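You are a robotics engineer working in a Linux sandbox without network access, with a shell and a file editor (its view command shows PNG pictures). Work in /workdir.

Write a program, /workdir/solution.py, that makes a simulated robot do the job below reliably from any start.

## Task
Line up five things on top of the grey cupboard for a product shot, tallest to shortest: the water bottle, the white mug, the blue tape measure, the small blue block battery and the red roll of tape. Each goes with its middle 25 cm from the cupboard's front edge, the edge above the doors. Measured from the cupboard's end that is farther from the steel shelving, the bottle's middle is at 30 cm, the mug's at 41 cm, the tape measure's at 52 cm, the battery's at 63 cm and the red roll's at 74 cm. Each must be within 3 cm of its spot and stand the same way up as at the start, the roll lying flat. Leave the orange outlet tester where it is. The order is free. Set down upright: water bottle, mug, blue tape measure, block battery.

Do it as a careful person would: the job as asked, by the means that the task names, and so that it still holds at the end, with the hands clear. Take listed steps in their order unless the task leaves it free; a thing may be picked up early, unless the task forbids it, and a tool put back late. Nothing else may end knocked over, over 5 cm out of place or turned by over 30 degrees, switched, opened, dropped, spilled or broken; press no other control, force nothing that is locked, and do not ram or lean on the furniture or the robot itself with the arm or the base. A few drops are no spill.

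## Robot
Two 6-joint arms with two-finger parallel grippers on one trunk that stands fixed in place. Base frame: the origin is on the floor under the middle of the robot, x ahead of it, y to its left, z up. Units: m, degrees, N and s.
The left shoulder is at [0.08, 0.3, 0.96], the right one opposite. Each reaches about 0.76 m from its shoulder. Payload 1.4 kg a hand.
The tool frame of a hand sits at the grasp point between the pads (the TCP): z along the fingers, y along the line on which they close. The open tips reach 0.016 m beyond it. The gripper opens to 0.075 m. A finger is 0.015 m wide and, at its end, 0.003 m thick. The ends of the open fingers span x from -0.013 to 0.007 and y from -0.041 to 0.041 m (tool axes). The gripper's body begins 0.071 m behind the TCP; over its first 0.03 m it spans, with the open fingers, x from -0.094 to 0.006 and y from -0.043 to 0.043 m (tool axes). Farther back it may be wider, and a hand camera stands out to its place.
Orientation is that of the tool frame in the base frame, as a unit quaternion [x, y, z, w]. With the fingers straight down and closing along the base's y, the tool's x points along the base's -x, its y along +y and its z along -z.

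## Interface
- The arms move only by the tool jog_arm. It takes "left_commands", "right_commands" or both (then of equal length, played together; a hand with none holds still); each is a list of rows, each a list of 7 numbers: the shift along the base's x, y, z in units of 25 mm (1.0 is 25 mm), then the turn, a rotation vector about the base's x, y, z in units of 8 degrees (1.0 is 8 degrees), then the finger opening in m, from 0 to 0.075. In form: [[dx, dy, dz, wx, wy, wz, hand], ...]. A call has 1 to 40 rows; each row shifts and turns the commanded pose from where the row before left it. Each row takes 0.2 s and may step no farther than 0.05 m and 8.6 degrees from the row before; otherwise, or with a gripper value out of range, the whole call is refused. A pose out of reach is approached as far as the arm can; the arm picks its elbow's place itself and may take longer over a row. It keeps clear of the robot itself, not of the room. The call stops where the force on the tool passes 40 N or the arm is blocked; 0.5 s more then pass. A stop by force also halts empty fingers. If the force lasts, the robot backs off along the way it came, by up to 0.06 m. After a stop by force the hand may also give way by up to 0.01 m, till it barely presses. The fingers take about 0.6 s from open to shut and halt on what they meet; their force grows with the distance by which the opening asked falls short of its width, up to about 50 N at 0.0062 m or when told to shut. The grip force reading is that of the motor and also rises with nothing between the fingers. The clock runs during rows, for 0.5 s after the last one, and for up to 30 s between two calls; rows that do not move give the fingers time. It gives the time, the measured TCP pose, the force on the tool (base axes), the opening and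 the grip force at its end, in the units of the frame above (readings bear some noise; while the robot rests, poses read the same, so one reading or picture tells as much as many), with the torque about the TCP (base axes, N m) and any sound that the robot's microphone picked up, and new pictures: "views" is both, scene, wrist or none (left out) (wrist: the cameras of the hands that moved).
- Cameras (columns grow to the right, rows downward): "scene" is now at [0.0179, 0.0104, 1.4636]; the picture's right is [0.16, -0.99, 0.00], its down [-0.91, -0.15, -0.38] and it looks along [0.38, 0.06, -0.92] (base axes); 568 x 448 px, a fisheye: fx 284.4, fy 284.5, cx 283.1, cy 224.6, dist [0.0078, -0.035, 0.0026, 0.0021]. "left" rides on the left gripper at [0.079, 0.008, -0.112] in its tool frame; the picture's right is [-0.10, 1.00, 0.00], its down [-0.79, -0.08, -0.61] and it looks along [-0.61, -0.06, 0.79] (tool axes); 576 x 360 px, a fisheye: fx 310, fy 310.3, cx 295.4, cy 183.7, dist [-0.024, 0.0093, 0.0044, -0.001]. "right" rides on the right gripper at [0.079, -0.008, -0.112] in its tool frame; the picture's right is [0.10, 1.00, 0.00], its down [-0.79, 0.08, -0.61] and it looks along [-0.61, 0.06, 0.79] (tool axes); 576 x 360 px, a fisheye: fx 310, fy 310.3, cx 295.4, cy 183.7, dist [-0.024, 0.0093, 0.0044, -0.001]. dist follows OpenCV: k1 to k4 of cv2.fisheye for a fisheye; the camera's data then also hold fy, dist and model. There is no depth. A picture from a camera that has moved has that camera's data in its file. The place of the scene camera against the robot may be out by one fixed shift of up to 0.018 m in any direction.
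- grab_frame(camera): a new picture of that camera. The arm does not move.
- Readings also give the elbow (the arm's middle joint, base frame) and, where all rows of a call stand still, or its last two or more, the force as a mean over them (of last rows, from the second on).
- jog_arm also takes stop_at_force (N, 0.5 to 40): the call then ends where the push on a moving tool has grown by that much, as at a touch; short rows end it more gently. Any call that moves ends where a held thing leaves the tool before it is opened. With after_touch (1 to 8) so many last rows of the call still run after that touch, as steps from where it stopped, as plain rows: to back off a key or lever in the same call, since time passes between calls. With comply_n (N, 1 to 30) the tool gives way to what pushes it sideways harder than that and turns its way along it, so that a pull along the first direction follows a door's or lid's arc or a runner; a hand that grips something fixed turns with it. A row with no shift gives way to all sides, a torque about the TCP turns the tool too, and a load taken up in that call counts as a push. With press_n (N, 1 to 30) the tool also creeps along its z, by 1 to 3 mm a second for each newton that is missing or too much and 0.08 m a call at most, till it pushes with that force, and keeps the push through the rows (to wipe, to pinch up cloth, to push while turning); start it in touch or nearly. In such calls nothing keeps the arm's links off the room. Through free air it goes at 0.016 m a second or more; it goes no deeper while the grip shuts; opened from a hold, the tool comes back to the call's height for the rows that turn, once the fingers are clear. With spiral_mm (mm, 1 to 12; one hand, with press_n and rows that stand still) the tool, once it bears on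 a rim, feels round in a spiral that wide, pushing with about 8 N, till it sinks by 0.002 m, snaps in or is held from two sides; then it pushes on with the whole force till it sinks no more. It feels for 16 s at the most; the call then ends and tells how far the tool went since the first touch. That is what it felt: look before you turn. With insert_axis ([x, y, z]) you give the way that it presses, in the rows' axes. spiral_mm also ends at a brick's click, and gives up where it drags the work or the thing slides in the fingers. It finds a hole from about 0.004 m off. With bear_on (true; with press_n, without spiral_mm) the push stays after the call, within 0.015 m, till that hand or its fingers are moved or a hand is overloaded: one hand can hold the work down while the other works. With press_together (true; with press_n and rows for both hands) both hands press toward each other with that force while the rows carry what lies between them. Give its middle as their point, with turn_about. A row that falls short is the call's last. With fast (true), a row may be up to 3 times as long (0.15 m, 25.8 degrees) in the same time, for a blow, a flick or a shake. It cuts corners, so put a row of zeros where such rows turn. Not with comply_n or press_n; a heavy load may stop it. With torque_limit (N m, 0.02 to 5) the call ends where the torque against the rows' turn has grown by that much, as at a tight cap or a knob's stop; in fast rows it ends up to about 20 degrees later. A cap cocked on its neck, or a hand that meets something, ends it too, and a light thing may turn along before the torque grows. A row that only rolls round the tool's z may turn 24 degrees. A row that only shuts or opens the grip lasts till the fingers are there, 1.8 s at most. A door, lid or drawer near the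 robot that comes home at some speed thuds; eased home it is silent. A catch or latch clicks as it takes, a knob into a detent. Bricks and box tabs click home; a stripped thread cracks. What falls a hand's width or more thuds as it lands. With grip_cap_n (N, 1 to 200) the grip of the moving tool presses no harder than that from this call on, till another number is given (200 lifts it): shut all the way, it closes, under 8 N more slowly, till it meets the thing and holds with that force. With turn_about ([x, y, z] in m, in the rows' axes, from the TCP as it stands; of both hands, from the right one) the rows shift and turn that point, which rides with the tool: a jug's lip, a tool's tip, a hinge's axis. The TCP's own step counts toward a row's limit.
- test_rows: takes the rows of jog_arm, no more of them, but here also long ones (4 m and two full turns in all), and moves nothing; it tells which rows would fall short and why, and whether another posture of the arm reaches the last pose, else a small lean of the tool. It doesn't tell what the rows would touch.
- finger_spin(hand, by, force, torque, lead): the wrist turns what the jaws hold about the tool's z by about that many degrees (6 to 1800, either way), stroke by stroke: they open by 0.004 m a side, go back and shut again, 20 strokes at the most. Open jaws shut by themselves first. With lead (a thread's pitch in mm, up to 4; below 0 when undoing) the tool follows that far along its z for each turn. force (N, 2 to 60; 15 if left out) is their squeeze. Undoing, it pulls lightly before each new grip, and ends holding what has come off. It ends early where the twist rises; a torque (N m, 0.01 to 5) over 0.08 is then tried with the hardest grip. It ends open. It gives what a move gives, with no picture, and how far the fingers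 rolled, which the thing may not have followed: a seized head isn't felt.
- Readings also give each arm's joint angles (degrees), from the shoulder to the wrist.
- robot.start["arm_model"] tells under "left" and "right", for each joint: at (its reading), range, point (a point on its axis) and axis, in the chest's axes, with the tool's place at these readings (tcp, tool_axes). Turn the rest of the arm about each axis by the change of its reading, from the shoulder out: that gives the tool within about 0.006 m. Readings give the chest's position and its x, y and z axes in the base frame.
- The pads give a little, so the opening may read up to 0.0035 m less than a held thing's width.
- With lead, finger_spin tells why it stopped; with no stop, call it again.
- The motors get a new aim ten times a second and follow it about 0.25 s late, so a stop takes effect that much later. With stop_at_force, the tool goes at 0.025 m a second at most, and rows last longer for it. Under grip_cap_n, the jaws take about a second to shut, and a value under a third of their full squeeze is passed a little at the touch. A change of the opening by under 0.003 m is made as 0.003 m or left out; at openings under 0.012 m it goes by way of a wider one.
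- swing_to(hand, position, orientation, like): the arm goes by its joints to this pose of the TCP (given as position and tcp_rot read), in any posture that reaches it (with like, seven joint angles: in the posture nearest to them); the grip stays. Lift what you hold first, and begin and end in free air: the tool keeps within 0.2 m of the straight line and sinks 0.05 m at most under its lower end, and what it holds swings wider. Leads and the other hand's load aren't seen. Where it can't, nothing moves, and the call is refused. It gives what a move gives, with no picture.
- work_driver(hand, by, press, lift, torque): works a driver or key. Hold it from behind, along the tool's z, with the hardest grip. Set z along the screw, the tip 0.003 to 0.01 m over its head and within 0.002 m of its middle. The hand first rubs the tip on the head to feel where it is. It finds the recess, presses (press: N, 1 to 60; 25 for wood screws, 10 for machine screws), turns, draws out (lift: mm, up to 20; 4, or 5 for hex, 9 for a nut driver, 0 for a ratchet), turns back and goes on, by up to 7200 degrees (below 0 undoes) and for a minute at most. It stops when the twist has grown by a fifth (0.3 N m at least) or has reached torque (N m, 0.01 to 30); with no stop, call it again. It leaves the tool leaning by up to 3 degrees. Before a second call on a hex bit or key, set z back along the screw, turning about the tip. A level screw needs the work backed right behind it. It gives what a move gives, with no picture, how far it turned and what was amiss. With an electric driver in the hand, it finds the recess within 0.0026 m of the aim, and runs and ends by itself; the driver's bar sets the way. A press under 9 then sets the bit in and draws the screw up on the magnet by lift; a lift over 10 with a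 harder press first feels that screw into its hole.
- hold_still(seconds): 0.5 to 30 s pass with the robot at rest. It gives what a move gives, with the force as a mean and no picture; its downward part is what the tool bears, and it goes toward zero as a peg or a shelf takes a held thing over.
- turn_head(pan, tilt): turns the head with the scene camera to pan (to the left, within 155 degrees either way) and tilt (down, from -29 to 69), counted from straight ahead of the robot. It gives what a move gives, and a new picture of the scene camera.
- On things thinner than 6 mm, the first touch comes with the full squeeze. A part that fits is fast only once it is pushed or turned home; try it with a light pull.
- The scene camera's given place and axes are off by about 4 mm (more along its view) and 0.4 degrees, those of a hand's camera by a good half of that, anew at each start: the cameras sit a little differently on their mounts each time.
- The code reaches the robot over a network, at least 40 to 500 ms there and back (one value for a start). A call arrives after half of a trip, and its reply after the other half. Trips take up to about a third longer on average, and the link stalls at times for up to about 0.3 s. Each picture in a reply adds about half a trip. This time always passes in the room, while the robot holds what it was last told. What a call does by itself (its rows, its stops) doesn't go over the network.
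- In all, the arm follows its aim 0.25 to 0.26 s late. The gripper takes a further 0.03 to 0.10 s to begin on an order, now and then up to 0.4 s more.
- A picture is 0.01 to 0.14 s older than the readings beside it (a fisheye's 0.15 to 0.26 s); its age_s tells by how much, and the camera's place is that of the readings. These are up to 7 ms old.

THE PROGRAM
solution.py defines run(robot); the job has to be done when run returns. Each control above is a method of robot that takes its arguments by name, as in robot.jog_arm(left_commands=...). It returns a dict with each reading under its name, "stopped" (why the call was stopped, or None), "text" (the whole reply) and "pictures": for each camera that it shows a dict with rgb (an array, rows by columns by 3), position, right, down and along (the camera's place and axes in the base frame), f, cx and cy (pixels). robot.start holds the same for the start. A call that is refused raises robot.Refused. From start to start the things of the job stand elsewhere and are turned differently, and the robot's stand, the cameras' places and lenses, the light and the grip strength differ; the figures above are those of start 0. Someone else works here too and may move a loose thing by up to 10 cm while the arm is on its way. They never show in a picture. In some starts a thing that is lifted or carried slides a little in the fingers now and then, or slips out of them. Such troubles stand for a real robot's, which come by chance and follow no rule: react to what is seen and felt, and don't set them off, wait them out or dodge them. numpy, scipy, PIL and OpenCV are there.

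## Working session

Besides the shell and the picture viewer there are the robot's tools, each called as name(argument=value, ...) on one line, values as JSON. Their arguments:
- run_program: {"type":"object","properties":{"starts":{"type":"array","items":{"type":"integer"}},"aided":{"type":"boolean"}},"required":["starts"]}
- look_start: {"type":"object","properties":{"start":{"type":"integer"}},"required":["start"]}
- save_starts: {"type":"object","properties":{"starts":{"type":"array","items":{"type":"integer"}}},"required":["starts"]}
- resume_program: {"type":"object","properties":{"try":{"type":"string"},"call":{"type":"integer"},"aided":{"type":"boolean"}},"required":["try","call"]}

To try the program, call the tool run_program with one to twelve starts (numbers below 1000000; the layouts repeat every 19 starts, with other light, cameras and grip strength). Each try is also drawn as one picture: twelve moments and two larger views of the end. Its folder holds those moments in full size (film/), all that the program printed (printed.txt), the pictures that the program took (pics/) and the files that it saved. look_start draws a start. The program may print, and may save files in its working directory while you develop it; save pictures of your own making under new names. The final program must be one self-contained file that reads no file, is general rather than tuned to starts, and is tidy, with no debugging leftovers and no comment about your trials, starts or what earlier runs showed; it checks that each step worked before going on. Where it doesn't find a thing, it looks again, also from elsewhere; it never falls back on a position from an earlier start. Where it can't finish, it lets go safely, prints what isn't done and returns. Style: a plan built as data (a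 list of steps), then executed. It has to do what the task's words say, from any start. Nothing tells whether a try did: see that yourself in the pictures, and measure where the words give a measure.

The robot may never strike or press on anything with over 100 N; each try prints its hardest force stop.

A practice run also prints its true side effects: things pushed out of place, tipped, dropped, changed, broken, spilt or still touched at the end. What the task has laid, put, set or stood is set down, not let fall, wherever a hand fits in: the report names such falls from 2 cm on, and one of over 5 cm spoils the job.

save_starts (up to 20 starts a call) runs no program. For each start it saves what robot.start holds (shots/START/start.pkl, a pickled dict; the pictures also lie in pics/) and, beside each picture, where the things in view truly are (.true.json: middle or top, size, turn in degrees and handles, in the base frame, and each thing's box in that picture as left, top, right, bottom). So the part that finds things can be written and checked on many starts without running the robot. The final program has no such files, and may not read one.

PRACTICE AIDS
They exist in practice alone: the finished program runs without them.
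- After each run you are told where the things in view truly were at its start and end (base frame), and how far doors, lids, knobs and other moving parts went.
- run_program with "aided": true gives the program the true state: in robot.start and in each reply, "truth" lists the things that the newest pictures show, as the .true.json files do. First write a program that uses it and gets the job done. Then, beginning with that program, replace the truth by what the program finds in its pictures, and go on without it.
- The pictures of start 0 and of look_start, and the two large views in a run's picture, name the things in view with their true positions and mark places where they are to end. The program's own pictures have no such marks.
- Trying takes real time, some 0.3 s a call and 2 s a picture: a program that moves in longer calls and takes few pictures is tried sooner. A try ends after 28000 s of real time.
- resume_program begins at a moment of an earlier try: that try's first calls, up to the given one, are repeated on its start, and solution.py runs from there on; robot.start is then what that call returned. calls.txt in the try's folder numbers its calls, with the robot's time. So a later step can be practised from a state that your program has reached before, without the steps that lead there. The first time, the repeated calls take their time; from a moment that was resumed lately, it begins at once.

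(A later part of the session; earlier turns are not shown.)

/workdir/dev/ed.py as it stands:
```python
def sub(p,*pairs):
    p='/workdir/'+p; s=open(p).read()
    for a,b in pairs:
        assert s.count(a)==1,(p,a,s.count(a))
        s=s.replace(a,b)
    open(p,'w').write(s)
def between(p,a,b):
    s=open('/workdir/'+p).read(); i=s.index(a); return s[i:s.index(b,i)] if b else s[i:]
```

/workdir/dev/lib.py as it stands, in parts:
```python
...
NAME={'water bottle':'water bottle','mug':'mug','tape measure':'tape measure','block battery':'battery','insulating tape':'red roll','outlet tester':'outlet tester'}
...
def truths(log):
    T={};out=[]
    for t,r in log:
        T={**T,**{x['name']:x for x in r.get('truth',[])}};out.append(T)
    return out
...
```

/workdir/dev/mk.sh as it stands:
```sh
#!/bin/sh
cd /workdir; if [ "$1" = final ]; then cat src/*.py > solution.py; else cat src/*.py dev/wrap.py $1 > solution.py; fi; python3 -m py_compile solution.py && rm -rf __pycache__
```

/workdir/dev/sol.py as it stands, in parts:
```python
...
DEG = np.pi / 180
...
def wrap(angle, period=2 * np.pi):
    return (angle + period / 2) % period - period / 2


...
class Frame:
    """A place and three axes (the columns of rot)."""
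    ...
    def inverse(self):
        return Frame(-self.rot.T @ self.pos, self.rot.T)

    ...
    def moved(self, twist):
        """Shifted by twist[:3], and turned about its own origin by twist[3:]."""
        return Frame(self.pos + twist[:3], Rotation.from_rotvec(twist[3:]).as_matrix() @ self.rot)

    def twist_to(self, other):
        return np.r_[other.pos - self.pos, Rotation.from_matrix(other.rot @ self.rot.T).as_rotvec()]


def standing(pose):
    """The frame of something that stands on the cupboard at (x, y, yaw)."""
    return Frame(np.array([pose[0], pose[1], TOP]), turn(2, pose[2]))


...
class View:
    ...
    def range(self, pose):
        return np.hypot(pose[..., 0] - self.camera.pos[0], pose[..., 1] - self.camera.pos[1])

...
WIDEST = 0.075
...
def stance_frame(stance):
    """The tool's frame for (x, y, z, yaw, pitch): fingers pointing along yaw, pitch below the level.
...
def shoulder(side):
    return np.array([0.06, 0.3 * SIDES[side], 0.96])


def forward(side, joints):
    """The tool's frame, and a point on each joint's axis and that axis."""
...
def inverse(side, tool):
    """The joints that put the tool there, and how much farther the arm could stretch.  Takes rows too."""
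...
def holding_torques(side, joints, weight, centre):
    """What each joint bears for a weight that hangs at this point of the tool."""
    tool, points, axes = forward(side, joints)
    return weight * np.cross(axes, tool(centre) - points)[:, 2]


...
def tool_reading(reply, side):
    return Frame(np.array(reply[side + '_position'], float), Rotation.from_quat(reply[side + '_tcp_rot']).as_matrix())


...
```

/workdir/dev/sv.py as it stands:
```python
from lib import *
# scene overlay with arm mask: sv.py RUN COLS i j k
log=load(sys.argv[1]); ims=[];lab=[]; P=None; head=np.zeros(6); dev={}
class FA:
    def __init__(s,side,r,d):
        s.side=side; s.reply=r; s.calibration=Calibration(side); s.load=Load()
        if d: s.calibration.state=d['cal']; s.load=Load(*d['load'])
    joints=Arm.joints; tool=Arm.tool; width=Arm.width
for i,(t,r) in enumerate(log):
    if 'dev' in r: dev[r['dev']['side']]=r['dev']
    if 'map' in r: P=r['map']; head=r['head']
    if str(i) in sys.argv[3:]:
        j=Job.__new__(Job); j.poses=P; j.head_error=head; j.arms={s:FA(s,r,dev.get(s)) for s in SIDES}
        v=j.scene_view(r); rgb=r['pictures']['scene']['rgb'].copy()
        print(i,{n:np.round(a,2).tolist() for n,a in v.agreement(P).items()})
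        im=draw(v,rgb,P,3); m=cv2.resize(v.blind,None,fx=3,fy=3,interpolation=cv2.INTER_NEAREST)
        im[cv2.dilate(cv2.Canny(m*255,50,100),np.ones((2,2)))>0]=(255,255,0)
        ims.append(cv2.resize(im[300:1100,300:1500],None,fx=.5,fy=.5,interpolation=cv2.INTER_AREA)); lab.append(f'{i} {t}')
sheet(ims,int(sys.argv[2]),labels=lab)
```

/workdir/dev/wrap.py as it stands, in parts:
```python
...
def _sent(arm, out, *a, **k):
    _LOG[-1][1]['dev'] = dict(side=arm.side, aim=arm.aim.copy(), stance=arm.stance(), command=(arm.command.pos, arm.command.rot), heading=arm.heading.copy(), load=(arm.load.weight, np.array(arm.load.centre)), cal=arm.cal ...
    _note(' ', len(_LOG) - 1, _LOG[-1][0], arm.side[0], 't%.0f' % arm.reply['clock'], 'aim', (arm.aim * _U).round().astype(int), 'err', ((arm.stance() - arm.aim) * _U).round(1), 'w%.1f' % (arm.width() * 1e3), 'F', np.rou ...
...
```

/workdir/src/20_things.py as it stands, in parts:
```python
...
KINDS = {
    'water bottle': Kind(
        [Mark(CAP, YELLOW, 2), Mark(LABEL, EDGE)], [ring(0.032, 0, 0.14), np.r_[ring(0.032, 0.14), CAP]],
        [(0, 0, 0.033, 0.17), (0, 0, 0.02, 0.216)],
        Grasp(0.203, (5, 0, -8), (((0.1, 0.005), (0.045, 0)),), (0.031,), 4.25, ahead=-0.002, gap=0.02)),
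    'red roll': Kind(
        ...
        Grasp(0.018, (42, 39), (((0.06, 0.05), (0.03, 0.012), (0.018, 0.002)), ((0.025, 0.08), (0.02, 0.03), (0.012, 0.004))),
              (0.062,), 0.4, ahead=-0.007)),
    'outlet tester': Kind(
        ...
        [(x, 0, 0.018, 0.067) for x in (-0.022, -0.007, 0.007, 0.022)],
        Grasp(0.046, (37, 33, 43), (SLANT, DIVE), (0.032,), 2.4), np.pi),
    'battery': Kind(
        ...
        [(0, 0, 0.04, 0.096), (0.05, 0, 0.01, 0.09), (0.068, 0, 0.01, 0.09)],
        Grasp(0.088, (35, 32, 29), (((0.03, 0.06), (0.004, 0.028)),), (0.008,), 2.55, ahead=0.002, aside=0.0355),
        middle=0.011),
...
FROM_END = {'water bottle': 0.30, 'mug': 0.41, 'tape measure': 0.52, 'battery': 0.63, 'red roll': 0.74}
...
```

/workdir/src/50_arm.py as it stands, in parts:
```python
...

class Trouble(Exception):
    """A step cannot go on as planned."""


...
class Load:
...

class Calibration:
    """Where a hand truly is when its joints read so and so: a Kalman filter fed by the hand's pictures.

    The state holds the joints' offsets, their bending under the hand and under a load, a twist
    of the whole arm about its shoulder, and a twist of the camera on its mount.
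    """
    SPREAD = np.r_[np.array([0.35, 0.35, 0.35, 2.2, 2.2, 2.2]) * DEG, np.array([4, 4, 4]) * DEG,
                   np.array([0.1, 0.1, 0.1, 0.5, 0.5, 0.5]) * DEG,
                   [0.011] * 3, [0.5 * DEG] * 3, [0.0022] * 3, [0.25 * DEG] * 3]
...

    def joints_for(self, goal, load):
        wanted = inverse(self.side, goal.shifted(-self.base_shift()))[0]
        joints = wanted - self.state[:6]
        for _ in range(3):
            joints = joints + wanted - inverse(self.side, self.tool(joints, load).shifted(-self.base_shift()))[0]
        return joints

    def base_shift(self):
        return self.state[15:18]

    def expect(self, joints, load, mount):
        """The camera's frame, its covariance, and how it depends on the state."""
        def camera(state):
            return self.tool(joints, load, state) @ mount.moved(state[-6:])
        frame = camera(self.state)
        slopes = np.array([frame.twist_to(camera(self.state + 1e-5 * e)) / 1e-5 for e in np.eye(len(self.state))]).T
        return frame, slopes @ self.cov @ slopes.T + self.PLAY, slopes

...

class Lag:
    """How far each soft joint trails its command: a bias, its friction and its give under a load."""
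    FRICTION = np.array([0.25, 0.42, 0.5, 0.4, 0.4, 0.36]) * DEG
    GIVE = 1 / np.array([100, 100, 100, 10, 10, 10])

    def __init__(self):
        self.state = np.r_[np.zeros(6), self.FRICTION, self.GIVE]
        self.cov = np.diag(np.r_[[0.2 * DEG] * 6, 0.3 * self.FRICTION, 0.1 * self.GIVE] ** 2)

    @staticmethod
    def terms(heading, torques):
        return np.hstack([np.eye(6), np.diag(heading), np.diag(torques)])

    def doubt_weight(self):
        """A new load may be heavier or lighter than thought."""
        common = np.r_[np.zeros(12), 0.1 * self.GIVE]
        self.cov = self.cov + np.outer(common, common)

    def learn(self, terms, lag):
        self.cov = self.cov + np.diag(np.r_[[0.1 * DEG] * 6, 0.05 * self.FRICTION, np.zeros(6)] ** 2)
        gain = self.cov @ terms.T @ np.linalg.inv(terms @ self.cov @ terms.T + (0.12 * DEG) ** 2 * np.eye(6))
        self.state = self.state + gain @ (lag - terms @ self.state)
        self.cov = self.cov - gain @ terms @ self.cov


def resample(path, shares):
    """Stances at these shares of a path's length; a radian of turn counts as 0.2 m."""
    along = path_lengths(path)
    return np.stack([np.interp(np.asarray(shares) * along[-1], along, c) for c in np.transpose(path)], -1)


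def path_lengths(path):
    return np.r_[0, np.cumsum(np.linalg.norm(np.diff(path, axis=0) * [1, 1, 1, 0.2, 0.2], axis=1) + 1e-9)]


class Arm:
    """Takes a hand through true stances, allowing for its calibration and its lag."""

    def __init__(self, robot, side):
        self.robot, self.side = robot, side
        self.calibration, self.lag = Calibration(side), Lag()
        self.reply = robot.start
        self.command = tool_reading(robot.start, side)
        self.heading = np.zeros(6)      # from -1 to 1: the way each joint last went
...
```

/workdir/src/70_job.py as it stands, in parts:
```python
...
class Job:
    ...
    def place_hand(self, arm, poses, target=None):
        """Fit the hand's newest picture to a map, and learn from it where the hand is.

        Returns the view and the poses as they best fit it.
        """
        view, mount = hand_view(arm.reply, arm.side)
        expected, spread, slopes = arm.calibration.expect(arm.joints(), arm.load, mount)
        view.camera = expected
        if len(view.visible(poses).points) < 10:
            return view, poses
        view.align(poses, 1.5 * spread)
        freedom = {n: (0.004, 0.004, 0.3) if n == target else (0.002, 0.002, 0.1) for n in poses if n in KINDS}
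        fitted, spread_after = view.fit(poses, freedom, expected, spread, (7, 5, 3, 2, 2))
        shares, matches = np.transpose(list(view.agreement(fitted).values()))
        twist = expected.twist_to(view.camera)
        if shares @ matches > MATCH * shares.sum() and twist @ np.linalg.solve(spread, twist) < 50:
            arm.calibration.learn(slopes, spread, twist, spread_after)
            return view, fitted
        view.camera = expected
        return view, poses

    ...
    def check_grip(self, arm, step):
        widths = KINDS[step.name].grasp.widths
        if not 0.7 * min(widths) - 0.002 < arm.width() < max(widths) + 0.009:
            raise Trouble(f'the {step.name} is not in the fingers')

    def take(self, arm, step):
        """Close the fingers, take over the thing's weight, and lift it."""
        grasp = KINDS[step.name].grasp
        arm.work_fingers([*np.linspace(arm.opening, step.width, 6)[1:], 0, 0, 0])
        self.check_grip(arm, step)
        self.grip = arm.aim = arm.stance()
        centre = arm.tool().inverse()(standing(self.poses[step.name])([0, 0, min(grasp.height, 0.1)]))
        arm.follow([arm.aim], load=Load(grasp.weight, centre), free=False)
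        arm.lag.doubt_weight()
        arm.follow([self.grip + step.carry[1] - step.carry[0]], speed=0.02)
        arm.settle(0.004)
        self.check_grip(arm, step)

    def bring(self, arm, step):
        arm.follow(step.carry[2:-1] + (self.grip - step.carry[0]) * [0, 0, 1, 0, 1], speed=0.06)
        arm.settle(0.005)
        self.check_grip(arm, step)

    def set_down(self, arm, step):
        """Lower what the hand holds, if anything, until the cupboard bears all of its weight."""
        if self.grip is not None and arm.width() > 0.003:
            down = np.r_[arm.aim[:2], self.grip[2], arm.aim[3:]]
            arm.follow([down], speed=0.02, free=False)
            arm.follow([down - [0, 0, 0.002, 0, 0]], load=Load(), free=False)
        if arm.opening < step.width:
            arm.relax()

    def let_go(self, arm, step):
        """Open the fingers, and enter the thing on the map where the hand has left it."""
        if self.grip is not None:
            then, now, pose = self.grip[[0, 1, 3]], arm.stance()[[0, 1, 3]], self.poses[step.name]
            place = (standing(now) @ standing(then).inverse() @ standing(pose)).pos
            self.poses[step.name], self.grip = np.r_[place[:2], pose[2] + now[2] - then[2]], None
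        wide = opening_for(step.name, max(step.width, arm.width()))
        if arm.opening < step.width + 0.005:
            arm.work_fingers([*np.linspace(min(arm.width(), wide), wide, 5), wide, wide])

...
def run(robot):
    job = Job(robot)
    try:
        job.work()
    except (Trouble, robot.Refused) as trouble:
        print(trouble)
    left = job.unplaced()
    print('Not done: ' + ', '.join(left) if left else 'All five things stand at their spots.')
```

```bash
cd /workdir/dev; python3 - <<'E'
from ed import *
A='src/50_arm.py'
sub(A,
(between(A,"class Calibration:","    def joints_for"),'''GIVE = 1 / np.array([75, 75, 100, 10, 10, 10])      # of each joint under a load, per N m
UNREAD_GIVE = 0.1 * GIVE                            # on top of that, and beyond what the motor reads


def load_torques(side, joints, load):
    return holding_torques(side, joints, load.weight, load.centre)


class Calibration:
    """Where a hand truly is when its joints read so and so: a Kalman filter fed by the hand's pictures.

    The state holds the joints' offsets, the wrist's bending under the hand, a twist of
    the whole arm about its shoulder, and a twist of the camera on its mount.
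    """
    SPREAD = np.r_[np.array([0.35, 0.35, 0.35, 2.2, 2.2, 2.2, 4, 4, 4]) * DEG,
                   [0.011] * 3, [0.5 * DEG] * 3, [0.0022] * 3, [0.25 * DEG] * 3]
    DRIFT = np.r_[[0.04 * DEG] * 6, np.zeros(3), [0.0007] * 3, np.zeros(9)]
    PLAY = np.diag(np.r_[[0.0008] * 3, [0.15 * DEG] * 3] ** 2)

    def __init__(self, side):
        self.side, self.state, self.cov = side, np.zeros(len(self.SPREAD)), np.diag(self.SPREAD ** 2)

    def tool(self, joints, load, state=None):
        offset, bending, base, _ = np.split(self.state if state is None else state, [6, 9, 15])
        bent = joints + offset - UNREAD_GIVE * load_torques(self.side, joints, load)
        bent[3:] += bending * holding_torques(self.side, joints, 1, (0, 0, -0.1))[3:]
        pivot = Frame(shoulder(self.side), np.eye(3))
        return pivot.moved(base) @ pivot.inverse() @ forward(self.side, bent)[0]

'''),
("self.state[15:18]","self.state[9:12]"),
(between(A,"class Lag:","def resample"),'''class Lag:
    """How far each soft joint trails its command: by its give, and by a bias and a friction that are learnt."""
    FRICTION = np.array([0.2, 0, 0, 0.31, 0.27, 0.27]) * DEG
    FRICTION_PER_TORQUE = 0.13 * DEG
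    HAND = Load(12, (-0.044, 0, -0.14))

    def __init__(self, side):
        self.side = side
        self.state = np.r_[np.zeros(6), np.ones(6)]
        self.cov = np.diag(np.r_[[0.2 * DEG] * 6, [0.25] * 6] ** 2)

    def terms(self, joints, heading, load):
        torques = load_torques(self.side, joints, load) + load_torques(self.side, joints, self.HAND)
        return np.c_[np.eye(6), np.diag(heading * (self.FRICTION + self.FRICTION_PER_TORQUE * abs(torques)))]

    def command(self, joints, heading, load):
        """The tool frame to ask for, so that the joints come to rest at these angles."""
        lag = self.terms(joints, heading, load) @ self.state + GIVE * load_torques(self.side, joints, load)
        return forward(self.side, joints + lag)[0]

    def learn(self, joints, heading, command):
        terms = self.terms(joints, heading, Load())
        self.cov = self.cov + np.diag(np.r_[[0.08 * DEG] * 6, [0.04] * 6] ** 2)
        gain = self.cov @ terms.T @ np.linalg.inv(terms @ self.cov @ terms.T + (0.18 * DEG) ** 2 * np.eye(6))
        self.state = self.state + gain @ (inverse(self.side, command)[0] - joints - terms @ self.state)
        self.cov = self.cov - gain @ terms @ self.cov


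'''),
(between(A,"class Arm:",None),'''def rows_for(path, speed):
    return int(np.ceil(max(3, path_lengths(path)[-1] / speed / ROW_TIME + 1)))


class Arm:
    """Takes a hand through true stances, allowing for its calibration and its lag."""

    def __init__(self, robot, side):
        self.robot, self.side = robot, side
        self.calibration, self.lag = Calibration(side), Lag(side)
        self.reply = robot.start
        self.command = tool_reading(robot.start, side)
        self.command_known = True       # a stop resets the command to a pose that no reading tells
        self.heading = np.zeros(6)      # from -1 to 1: the way each joint last went
        self.opening = WIDEST
        self.aim = self.stance()
        self.failed_grips = []

    def joints(self):
        return inverse(self.side, tool_reading(self.reply, self.side))[0]

    def tool(self):
        return self.calibration.tool(self.joints(), Load())

    def stance(self):
        tool = self.tool()
        across, along = tool.rot[:, 1], tool.rot[:, 2]
        yaw = np.arctan2(-across[0], across[1])
        return np.r_[tool.pos, yaw, np.arctan2(-along[2], along[:2] @ [np.cos(yaw), np.sin(yaw)])]

    def width(self):
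        return self.reply[self.side + '_gripper_width']

    def send(self, commands, openings, views='none'):
        """Play commanded tool frames, one row each; frames too far apart get rows between them."""
        rows, frames = [], []
        for before, frame, opening in zip([self.command] + commands, commands, openings):
            twist = before.twist_to(frame)
            parts = int(1 + max(np.linalg.norm(twist[:3]) / 0.048, np.linalg.norm(twist[3:]) / (8.3 * DEG)))
            rows += [[*map(float, twist / parts / ([0.025] * 3 + [8 * DEG] * 3)), float(opening)]] * parts
            frames += [before.moved(twist * (k + 1) / parts) for k in range(parts)]
        while rows:
            now, rows = rows[:MOST_ROWS], rows[MOST_ROWS:]
            self.reply = self.robot.jog_arm(**{self.side + '_commands': now}, views='none' if rows else views)
            self.command, self.opening, frames = frames[len(now) - 1], now[-1][6], frames[MOST_ROWS:]
            if self.reply['stopped']:
                self.command, self.command_known = tool_reading(self.reply, self.side), False
                self.aim, self.heading = self.stance(), np.zeros(6)
                raise Trouble(f"the {self.side} arm: {self.reply['stopped']}")

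    def play(self, legs, centre=(0, 0, 0), opening=None, views='none'):
        """Go through legs (path, rows, weight), each smoothly from rest to rest.

        Over a leg the hand comes to bear its weight, which hangs at centre in tool axes.
        """
        previous, borne, commands = self.joints(), 0.0, []
        for path, count, weight in legs:
            path = np.vstack([self.aim, path])
            shares = 0.5 - 0.5 * np.cos(np.pi * np.arange(1, count + 1) / count)
            for share, stance in zip(shares, resample(path, shares)):
                load = Load(borne + share * (weight - borne), centre)
                joints = self.calibration.joints_for(stance_frame(stance), load)
                self.heading = np.clip(self.heading + (joints - previous) / (0.12 * DEG), -1, 1)
                commands.append(self.lag.command(joints, self.heading, load))
                previous = joints
            self.aim, borne = path[-1], weight
        openings = np.linspace(self.opening, self.opening if opening is None else opening, len(commands))
        self.send(commands + commands[-1:], [*openings, openings[-1]], views)

    def follow(self, path, speed=0.08, opening=None, views='none'):
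        """Take the empty hand along a path through free air, and learn its lag."""
        self.play([(path, rows_for(np.vstack([self.aim, path]), speed), 0)], opening=opening, views=views)
        if self.command_known:
            self.lag.learn(self.joints(), self.heading, self.command)
        else:
            self.command, self.command_known = self.lag.command(self.joints(), self.heading, Load()), True

    def convey(self, path, load):
        """Take over a load at the start of a path, lift it, carry it, and hand it back to the cupboard at the end.

        All in one call: one that ends with the soft joints wound up by a load may be stopped as blocked.
        """
        taking, lifting = int(2 + load.weight), rows_for(path[:2], 0.03)
        carrying = min(rows_for(path[1:-1], 0.06), MOST_ROWS - 1 - 2 * (taking + lifting))
        self.play([(path[0], taking, load.weight), (path[1], lifting, load.weight), (path[2:-1], carrying, load.weight),
                   (path[-1], lifting, load.weight), (path[-1] - [0, 0, 0.002, 0, 0], taking, 0)], load.centre)

    def settle(self, tolerance, tries):
        """Correct the stance until the hand is within a tolerance of its aim."""
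        for _ in range(tries):
            if self.miss() > tolerance:
                self.follow([self.aim])

    def miss(self):
        return np.linalg.norm(self.tool().pos - self.aim[:3])

    def work_fingers(self, openings):
        self.send([self.command] * len(openings), openings)

    def relax(self):
        """Let the command rest where the hand is, so that it presses on nothing."""
        self.aim, self.heading = self.stance(), np.zeros(6)
        self.send([self.lag.command(self.joints(), self.heading, Load())] * 2, [self.opening] * 2)
'''),
("class Trouble(Exception):","ROW_TIME, MOST_ROWS = 0.2, 40\n\n\nclass Trouble(Exception):"),
('''    def expect(self, joints, load, mount):
        """The camera's frame, its covariance, and how it depends on the state."""
        def camera(state):
            return self.tool(joints, load, state)''','''    def expect(self, joints, mount):
        """The empty hand's camera: its frame, its covariance, and how it depends on the state."""
        def camera(state):
            return self.tool(joints, Load(), state)'''))
J='src/70_job.py'
sub(J,("expect(arm.joints(), arm.load, mount)","expect(arm.joints(), mount)"),
(between(J,"    def take(","    def let_go("),'''    def take(self, arm, step):
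        arm.work_fingers([*np.linspace(arm.opening, step.width, 6)[1:], 0, 0, 0])
        self.check_grip(arm, step)
        self.grip = arm.aim = arm.stance()

    def bring(self, arm, step):
        """Carry the thing over, at the height and pitch at which it was gripped."""
        grasp = KINDS[step.name].grasp
        path = step.carry + (self.grip - step.carry[0]) * [0, 0, 1, 0, 1]
        path[:2] += self.grip - path[0]
        centre = arm.tool().inverse()(standing(self.poses[step.name])([0, 0, min(grasp.height, 0.1)]))
        arm.convey(path, Load(grasp.weight, centre))
        self.check_grip(arm, step)

    def set_down(self, arm, step):
        """Lower what the hand holds, if anything, until the hand is down or the cupboard keeps it from sinking."""
        if self.grip is None:
            return
        height = np.inf
        while arm.width() > 0.003 and self.grip[2] + 0.004 < arm.stance()[2] < height - 0.002:
            height = arm.stance()[2]
            arm.play([(arm.aim - [0, 0, min(height - self.grip[2], 0.008), 0, 0], 3, 0)])
        arm.relax()

'''))
sub('src/20_things.py',("(0.032,), 2.4)","(0.032,), 2.6)"),("(0.008,), 2.55,","(0.008,), 2.85,"),("(0.062,), 0.4,","(0.062,), 0.5,"))
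sub('dev/wrap.py',("load=(arm.load.weight, np.array(arm.load.centre)), ",""))
E
sed -i 's/; s.load=Load(\*d\[.load.\])//' sv.py
cat > sm.py <<'E'
from lib import *
# summary of runs: final errors, troubles
for d in sorted(glob.glob(f'/workdir/runs/{sys.argv[1]}_*'),key=lambda x:int(x.split('start')[1])):
    log=load(d); T=truths(log)[-1]; INV={v:k for k,v in NAME.items()}
    if not T: continue
    y=T['gear cupboard top']['top'][1]+.5; out=''
    for n,e in FROM_END.items():
        c=T[INV[n]]['centre']; out+=' %s %d,%d%s'%(n[:3],round(1e3*(c[0]-.717)),round(1e3*(c[1]-y+e)),' TILT' if T[INV[n]]['tilt']>5 else '')
    print(d[14:],out,'steps',sum(t=='take' for t,r in log),'|',open(d+'/printed.txt').read().replace('All five things stand at their spots.','').replace('; the commanded pose is now the measured one','').replace('\n','; '))
E
./mk.sh; python3 sm.py 009
```

```text
009_start3  wat 0,-2 mug 4,-5 tap 5,-4 bat 4,-4 red -3,-5 steps 41 | the left arm: stopped in row 3 (left hand): the arm was blocked; ; 
009_start5  wat 2,-4 mug 17,3 tap -3,0 bat 12,-3 red 1,-1 steps 43 | the left arm: stopped in row 4 (left hand): the arm was blocked; ; 
009_start7  wat 5,4 mug 12,-7 tap 3,-2 bat -1,-2 red 4,-3 steps 44 | the left arm: stopped in row 3 (left hand): the arm was blocked; the left arm: stopped in row 4 (left hand): the arm was blocked; the left arm: stopped in row 3 (left hand): the arm was blocked; ; 
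009_start8  wat 2,-5 mug 6,1 tap -4,2 bat 3,0 red -3,1 steps 36 | the left arm: stopped in row 2 (left hand): the arm was blocked; the left arm: stopped in row 3 (left hand): the arm was blocked; ; 
009_start9  wat 1,-3 mug 2,-2 tap -5,3 bat 6,-2 red -7,0 steps 33 | ; 
009_start10  wat 1,1 mug 10,-3 tap -6,-2 bat 8,-2 red -5,-2 steps 34 | the left arm: stopped in row 4 (left hand): the arm was blocked; the red roll is not where it was; ; 
009_start11  wat 9,-1 mug 12,-6 tap 1,-2 bat 0,2 red 2,2 steps 31 | ; 
009_start12  wat 11,-5 mug 11,-8 tap 3,-2 bat 3,0 red 9,-3 steps 39 | the right arm: stopped in row 7 (right hand): the held thing left the tool; ; 
```

run_program(starts=[3,7,8,13,14,15,16,17,18], aided=true)

```text
start 3: the program ran to its end; ended at 214 s after 64 calls; force stops 0; side effects: none; picture: runs/012_start3/film.png
truly, at the start (base frame, m): water bottle middle [0.528, -0.067, 0.986], turned -42.0 degrees; gear cupboard top top [0.683, -0.2, 0.88], turned -90.0 degrees; mug middle [0.659, -0.108, 0.927], turned 0.0 degrees; tape measure middle [0.609, -0.415, 0.913], turned 0.0 degrees; block battery middle [0.691, -0.462, 0.904], turned 50.0 degrees; insulating tape middle [0.523, -0.201, 0.889], turned -49.0 degrees; outlet tester middle [0.56, 0.184, 0.894], turned 0.0 degrees; right gear cupboard door middle [0.457, -0.449, 0.68], turned to 0.0 degrees (shut 0.0, open 108.0); left gear cupboard door middle [0.457, 0.049, 0.68], turned to 0.0 degrees (shut 0.0, open 108.0); lid middle [0.528, -0.067, 1.09], turned -42.0 degrees
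truly, at the end (base frame, m): water bottle middle [0.719, 0.0, 0.986], turned -33.0 degrees; gear cupboard top top [0.683, -0.2, 0.88], turned -90.0 degrees; mug middle [0.721, -0.114, 0.927], turned 7.0 degrees; tape measure middle [0.718, -0.227, 0.913], turned 16.0 degrees; block battery middle [0.73, -0.334, 0.904], turned 100.0 degrees; insulating tape middle [0.704, -0.445, 0.889], turned -70.0 degrees; right gear cupboard door middle [0.457, -0.449, 0.68], turned to 0.0 degrees (shut 0.0, open 108.0); outlet tester middle [0.56, 0.184, 0.894], turned 0.0 degrees
truly, parts that move: right gear cupboard door turns from 0 (shut) to 108 (open) degrees: 0 at the start, 0 to 0 on the way, 0 at the end; left gear cupboard door turns from 0 (shut) to 108 (open) degrees: 0 at the start, 0 to 0 on the way, 0 at the end
All five things stand at their spots.

start 7: the program ran to its end; ended at 216 s after 64 calls; force stops 0; side effects: none; picture: runs/012_start7/film.png
truly, at the start (base frame, m): water bottle middle [0.627, 0.045, 0.986], turned -40.0 degrees; gear cupboard top top [0.683, -0.2, 0.88], turned -90.0 degrees; mug middle [0.54, -0.159, 0.927], turned 0.0 degrees; tape measure middle [0.607, -0.415, 0.913], turned 0.0 degrees; block battery middle [0.578, -0.475, 0.904], turned -166.0 degrees; insulating tape middle [0.58, -0.25, 0.889], turned 0.0 degrees; outlet tester middle [0.56, 0.184, 0.894], turned 0.0 degrees; right gear cupboard door middle [0.457, -0.449, 0.68], turned to 0.0 degrees (shut 0.0, open 108.0); left gear cupboard door middle [0.457, 0.049, 0.68], turned to 0.0 degrees (shut 0.0, open 108.0); lid middle [0.627, 0.045, 1.09], turned -40.0 degrees
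truly, at the end (base frame, m): water bottle middle [0.727, 0.001, 0.986], turned -39.0 degrees; gear cupboard top top [0.683, -0.2, 0.88], turned -90.0 degrees; mug middle [0.73, -0.116, 0.927], turned -8.0 degrees; tape measure middle [0.716, -0.22, 0.913], turned 7.0 degrees; block battery middle [0.718, -0.331, 0.904], turned 180.0 degrees; insulating tape middle [0.719, -0.44, 0.889], turned -10.0 degrees; right gear cupboard door middle [0.457, -0.449, 0.68], turned to 0.0 degrees (shut 0.0, open 108.0); outlet tester middle [0.56, 0.184, 0.894], turned 0.0 degrees
truly, parts that move: right gear cupboard door turns from 0 (shut) to 108 (open) degrees: 0 at the start, 0 to 0 on the way, 0 at the end; left gear cupboard door turns from 0 (shut) to 108 (open) degrees: 0 at the start, 0 to 0 on the way, 0 at the end
All five things stand at their spots.

start 8: the program ran to its end; ended at 218 s after 64 calls; force stops 0; side effects: none; picture: runs/012_start8/film.png
truly, at the start (base frame, m): water bottle middle [0.649, -0.053, 0.986], turned -148.0 degrees; gear cupboard top top [0.683, -0.2, 0.88], turned -90.0 degrees; mug middle [0.526, -0.1, 0.927], turned 0.0 degrees; tape measure middle [0.619, -0.396, 0.913], turned 0.0 degrees; block battery middle [0.537, -0.455, 0.904], turned -26.0 degrees; insulating tape middle [0.597, -0.258, 0.889], turned 10.0 degrees; outlet tester middle [0.56, 0.184, 0.894], turned 0.0 degrees; right gear cupboard door middle [0.457, -0.449, 0.68], turned to 0.0 degrees (shut 0.0, open 108.0); left gear cupboard door middle [0.457, 0.049, 0.68], turned to 0.0 degrees (shut 0.0, open 108.0); lid middle [0.649, -0.053, 1.09], turned -148.0 degrees
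truly, at the end (base frame, m): water bottle middle [0.72, -0.006, 0.986], turned -137.0 degrees; gear cupboard top top [0.683, -0.2, 0.88], turned -90.0 degrees; mug middle [0.722, -0.11, 0.927], turned -6.0 degrees; tape measure middle [0.711, -0.217, 0.913], turned -13.0 degrees; block battery middle [0.719, -0.329, 0.904], turned 10.0 degrees; insulating tape middle [0.713, -0.439, 0.889], turned 0.0 degrees; outlet tester middle [0.56, 0.184, 0.894], turned 0.0 degrees; right gear cupboard door middle [0.457, -0.449, 0.68], turned to 0.0 degrees (shut 0.0, open 108.0)
truly, parts that move: right gear cupboard door turns from 0 (shut) to 108 (open) degrees: 0 at the start, 0 to 0 on the way, 0 at the end; left gear cupboard door turns from 0 (shut) to 108 (open) degrees: 0 at the start, 0 to 0 on the way, 0 at the end
All five things stand at their spots.

start 13: the program ran to its end; ended at 213 s after 63 calls; force stops 0; side effects: none; picture: runs/012_start13/film.png
truly, at the start (base frame, m): water bottle middle [0.553, 0.04, 0.986], turned -93.0 degrees; gear cupboard top top [0.683, -0.2, 0.88], turned -90.0 degrees; mug middle [0.65, -0.125, 0.927], turned 0.0 degrees; tape measure middle [0.662, -0.304, 0.913], turned 0.0 degrees; block battery middle [0.655, -0.496, 0.904], turned -147.0 degrees; insulating tape middle [0.54, -0.256, 0.889], turned -10.0 degrees; outlet tester middle [0.56, 0.184, 0.894], turned 0.0 degrees; right gear cupboard door middle [0.457, -0.449, 0.68], turned to 0.0 degrees (shut 0.0, open 108.0); left gear cupboard door middle [0.457, 0.049, 0.68], turned to 0.0 degrees (shut 0.0, open 108.0); lid middle [0.553, 0.04, 1.09], turned -93.0 degrees
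truly, at the end (base frame, m): water bottle middle [0.721, 0.005, 0.986], turned -114.0 degrees; gear cupboard top top [0.683, -0.2, 0.88], turned -90.0 degrees; mug middle [0.727, -0.114, 0.927], turned 9.0 degrees; tape measure middle [0.705, -0.223, 0.913], turned 39.0 degrees; block battery middle [0.718, -0.327, 0.904], turned -171.0 degrees; insulating tape middle [0.718, -0.44, 0.889], turned -21.0 degrees; right gear cupboard door middle [0.457, -0.449, 0.68], turned to 0.0 degrees (shut 0.0, open 108.0); outlet tester middle [0.56, 0.184, 0.894], turned 0.0 degrees
truly, parts that move: right gear cupboard door turns from 0 (shut) to 108 (open) degrees: 0 at the start, 0 to 0 on the way, 0 at the end; left gear cupboard door turns from 0 (shut) to 108 (open) degrees: 0 at the start, 0 to 0 on the way, 0 at the end
All five things stand at their spots.

start 14: the program ran to its end; ended at 265 s after 79 calls; force stops 0; side effects: none; picture: runs/012_start14/film.png
truly, at the start (base frame, m): water bottle middle [0.623, 0.056, 0.986], turned 23.0 degrees; gear cupboard top top [0.683, -0.2, 0.88], turned -90.0 degrees; mug middle [0.613, -0.156, 0.927], turned 0.0 degrees; tape measure middle [0.533, -0.34, 0.913], turned 0.0 degrees; block battery middle [0.547, -0.507, 0.904], turned 139.0 degrees; insulating tape middle [0.571, -0.254, 0.889], turned -90.0 degrees; outlet tester middle [0.56, 0.184, 0.894], turned 0.0 degrees; right gear cupboard door middle [0.457, -0.449, 0.68], turned to 0.0 degrees (shut 0.0, open 108.0); left gear cupboard door middle [0.457, 0.049, 0.68], turned to 0.0 degrees (shut 0.0, open 108.0); lid middle [0.623, 0.056, 1.09], turned 23.0 degrees
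truly, at the end (base frame, m): water bottle middle [0.719, -0.007, 0.986], turned 24.0 degrees; gear cupboard top top [0.683, -0.2, 0.88], turned -90.0 degrees; mug middle [0.725, -0.104, 0.927], turned 8.0 degrees; tape measure middle [0.72, -0.219, 0.913], turned 10.0 degrees; block battery middle [0.719, -0.329, 0.904], turned 180.0 degrees; insulating tape middle [0.703, -0.443, 0.889], turned -56.0 degrees; outlet tester middle [0.56, 0.184, 0.894], turned 0.0 degrees; right gear cupboard door middle [0.457, -0.449, 0.68], turned to 0.0 degrees (shut 0.0, open 108.0)
truly, parts that move: right gear cupboard door turns from 0 (shut) to 108 (open) degrees: 0 at the start, 0 to 0 on the way, 0 at the end; left gear cupboard door turns from 0 (shut) to 108 (open) degrees: 0 at the start, 0 to 0 on the way, 0 at the end
the red roll is not where it was
the right arm: stopped in row 39 (right hand): the held thing left the tool; the commanded pose is now the measured one
All five things stand at their spots.

start 15: the program ran to its end; ended at 216 s after 64 calls; force stops 0; side effects: none; picture: runs/012_start15/film.png
truly, at the start (base frame, m): water bottle middle [0.511, 0.045, 0.986], turned 48.0 degrees; gear cupboard top top [0.683, -0.15, 0.88], turned -90.0 degrees; mug middle [0.579, -0.069, 0.927], turned 0.0 degrees; tape measure middle [0.612, -0.328, 0.913], turned 0.0 degrees; block battery middle [0.553, -0.475, 0.904], turned 4.0 degrees; insulating tape middle [0.58, -0.2, 0.889], turned 0.0 degrees; outlet tester middle [0.56, 0.234, 0.894], turned 0.0 degrees; right gear cupboard door middle [0.457, -0.399, 0.68], turned to 0.0 degrees (shut 0.0, open 108.0); left gear cupboard door middle [0.457, 0.099, 0.68],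 turned to 0.0 degrees (shut 0.0, open 108.0); lid middle [0.511, 0.045, 1.09], turned 48.0 degrees
truly, at the end (base frame, m): water bottle middle [0.718, 0.042, 0.986], turned 57.0 degrees; gear cupboard top top [0.683, -0.15, 0.88], turned -90.0 degrees; mug middle [0.715, -0.064, 0.927], turned 2.0 degrees; tape measure middle [0.711, -0.17, 0.913], turned 10.0 degrees; block battery middle [0.72, -0.283, 0.904], turned 10.0 degrees; insulating tape middle [0.714, -0.391, 0.889], turned -17.0 degrees; outlet tester middle [0.56, 0.234, 0.894], turned 0.0 degrees; right gear cupboard door middle [0.457, -0.399, 0.68], turned to 0.0 degrees (shut 0.0, open 108.0)
truly, parts that move: right gear cupboard door turns from 0 (shut) to 108 (open) degrees: 0 at the start, 0 to 0 on the way, 0 at the end; left gear cupboard door turns from 0 (shut) to 108 (open) degrees: 0 at the start, 0 to 0 on the way, 0 at the end
All five things stand at their spots.

start 16: the program ran to its end; ended at 209 s after 64 calls; force stops 0; side effects: none; picture: runs/012_start16/film.png
truly, at the start (base frame, m): water bottle middle [0.601, 0.074, 0.986], turned -48.0 degrees; gear cupboard top top [0.683, -0.2, 0.88], turned -90.0 degrees; mug middle [0.574, -0.138, 0.927], turned 0.0 degrees; tape measure middle [0.655, -0.396, 0.913], turned 0.0 degrees; block battery middle [0.608, -0.462, 0.904], turned 9.0 degrees; insulating tape middle [0.58, -0.25, 0.889], turned 0.0 degrees; outlet tester middle [0.56, 0.184, 0.894], turned 0.0 degrees; right gear cupboard door middle [0.457, -0.449, 0.68], turned to 0.0 degrees (shut 0.0, open 108.0); left gear cupboard door middle [0.457, 0.049, 0.68], turned to 0.0 degrees (shut 0.0, open 108.0); lid middle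 [0.601, 0.074, 1.09], turned -48.0 degrees
truly, at the end (base frame, m): water bottle middle [0.718, -0.003, 0.986], turned -47.0 degrees; gear cupboard top top [0.683, -0.2, 0.88], turned -90.0 degrees; mug middle [0.732, -0.112, 0.927], turned 4.0 degrees; tape measure middle [0.718, -0.223, 0.913], turned 9.0 degrees; block battery middle [0.717, -0.332, 0.904], turned 9.0 degrees; insulating tape middle [0.719, -0.441, 0.889], turned -10.0 degrees; right gear cupboard door middle [0.457, -0.449, 0.68], turned to 0.0 degrees (shut 0.0, open 108.0); outlet tester middle [0.56, 0.184, 0.894], turned 0.0 degrees
truly, parts that move: right gear cupboard door turns from 0 (shut) to 108 (open) degrees: 0 at the start, 0 to 0 on the way, 0 at the end; left gear cupboard door turns from 0 (shut) to 108 (open) degrees: 0 at the start, 0 to 0 on the way, 0 at the end
All five things stand at their spots.

start 17: the program ran to its end; ended at 204 s after 64 calls; force stops 0; side effects: none; picture: runs/012_start17/film.png
truly, at the start (base frame, m): water bottle middle [0.546, 0.051, 0.986], turned 52.0 degrees; gear cupboard top top [0.683, -0.2, 0.88], turned -90.0 degrees; mug middle [0.639, -0.118, 0.927], turned 0.0 degrees; tape measure middle [0.636, -0.313, 0.913], turned 0.0 degrees; block battery middle [0.529, -0.392, 0.904], turned 167.0 degrees; insulating tape middle [0.543, -0.261, 0.889], turned -89.0 degrees; outlet tester middle [0.56, 0.184, 0.894], turned 0.0 degrees; right gear cupboard door middle [0.457, -0.449, 0.68], turned to 0.0 degrees (shut 0.0, open 108.0); left gear cupboard door middle [0.457, 0.049, 0.68], turned to 0.0 degrees (shut 0.0, open 108.0); lid middle [0.546, 0.051, 1.09], turned 52.0 degrees
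truly, at the end (base frame, m): water bottle middle [0.721, -0.001, 0.986], turned 61.0 degrees; gear cupboard top top [0.683, -0.2, 0.88], turned -90.0 degrees; mug middle [0.733, -0.113, 0.927], turned 9.0 degrees; tape measure middle [0.717, -0.223, 0.913], turned 9.0 degrees; block battery middle [0.719, -0.33, 0.904], turned -170.0 degrees; insulating tape middle [0.713, -0.441, 0.889], turned -99.0 degrees; right gear cupboard door middle [0.457, -0.449, 0.68], turned to 0.0 degrees (shut 0.0, open 108.0); outlet tester middle [0.56, 0.184, 0.894], turned 0.0 degrees
truly, parts that move: right gear cupboard door turns from 0 (shut) to 108 (open) degrees: 0 at the start, 0 to 0 on the way, 0 at the end; left gear cupboard door turns from 0 (shut) to 108 (open) degrees: 0 at the start, 0 to 0 on the way, 0 at the end
All five things stand at their spots.

start 18: the program ran to its end; ended at 202 s after 64 calls; force stops 0; side effects: none; picture: runs/012_start18/film.png
truly, at the start (base frame, m): water bottle middle [0.64, 0.084, 0.986], turned -128.0 degrees; gear cupboard top top [0.683, -0.2, 0.88], turned -90.0 degrees; mug middle [0.603, -0.109, 0.927], turned 0.0 degrees; tape measure middle [0.555, -0.382, 0.913], turned 0.0 degrees; block battery middle [0.64, -0.479, 0.904], turned 16.0 degrees; insulating tape middle [0.522, -0.218, 0.889], turned 152.0 degrees; outlet tester middle [0.56, 0.184, 0.894], turned 0.0 degrees; right gear cupboard door middle [0.457, -0.449, 0.68], turned to 0.0 degrees (shut 0.0, open 108.0); left gear cupboard door middle [0.457, 0.049, 0.68], turned to 0.0 degrees (shut 0.0, open 108.0); lid middle [0.64, 0.084, 1.09], turned -128.0 degrees
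truly, at the end (base frame, m): water bottle middle [0.723, -0.001, 0.986], turned -137.0 degrees; gear cupboard top top [0.683, -0.2, 0.88], turned -90.0 degrees; mug middle [0.725, -0.112, 0.927], turned 6.0 degrees; tape measure middle [0.718, -0.219, 0.913], turned 18.0 degrees; block battery middle [0.725, -0.331, 0.904], turned 0.0 degrees; insulating tape middle [0.722, -0.443, 0.889], turned 132.0 degrees; right gear cupboard door middle [0.457, -0.449, 0.68], turned to 0.0 degrees (shut 0.0, open 108.0); outlet tester middle [0.56, 0.184, 0.894], turned 0.0 degrees
truly, parts that move: right gear cupboard door turns from 0 (shut) to 108 (open) degrees: 0 at the start, 0 to 0 on the way, 0 at the end; left gear cupboard door turns from 0 (shut) to 108 (open) degrees: 0 at the start, 0 to 0 on the way, 0 at the end
All five things stand at their spots.
```

```bash
cd /workdir; ls; ls dev; wc -l src/*; ls -d */ | head -50
```

```text
dev
pics
runs
shots
solution.py
src
start0
an.py
base.py
bl.py
bl2.py
bl3.py
cal.pkl
cal.py
e1.py
e2.py
e3.py
ed.py
hv.py
kin0.py
lagfit.py
lagrows.pkl
lf2.py
lf3.py
lib.py
lines.py
lz.py
mg.py
mk.sh
ov.py
rw.py
shape.py
sheet.py
show.py
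sm.py
sol.py
sv.py
t.py
t2.py
tp.py
tr.py
ts.py
wrap.py
x1.py
x2.py
   21 src/00_head.py
   64 src/10_geometry.py
  106 src/20_things.py
  312 src/30_vision.py
   81 src/40_kinematics.py
  211 src/50_arm.py
  279 src/60_plan.py
  260 src/70_job.py
 1334 total
dev/
pics/
runs/
shots/
src/
start0/
```

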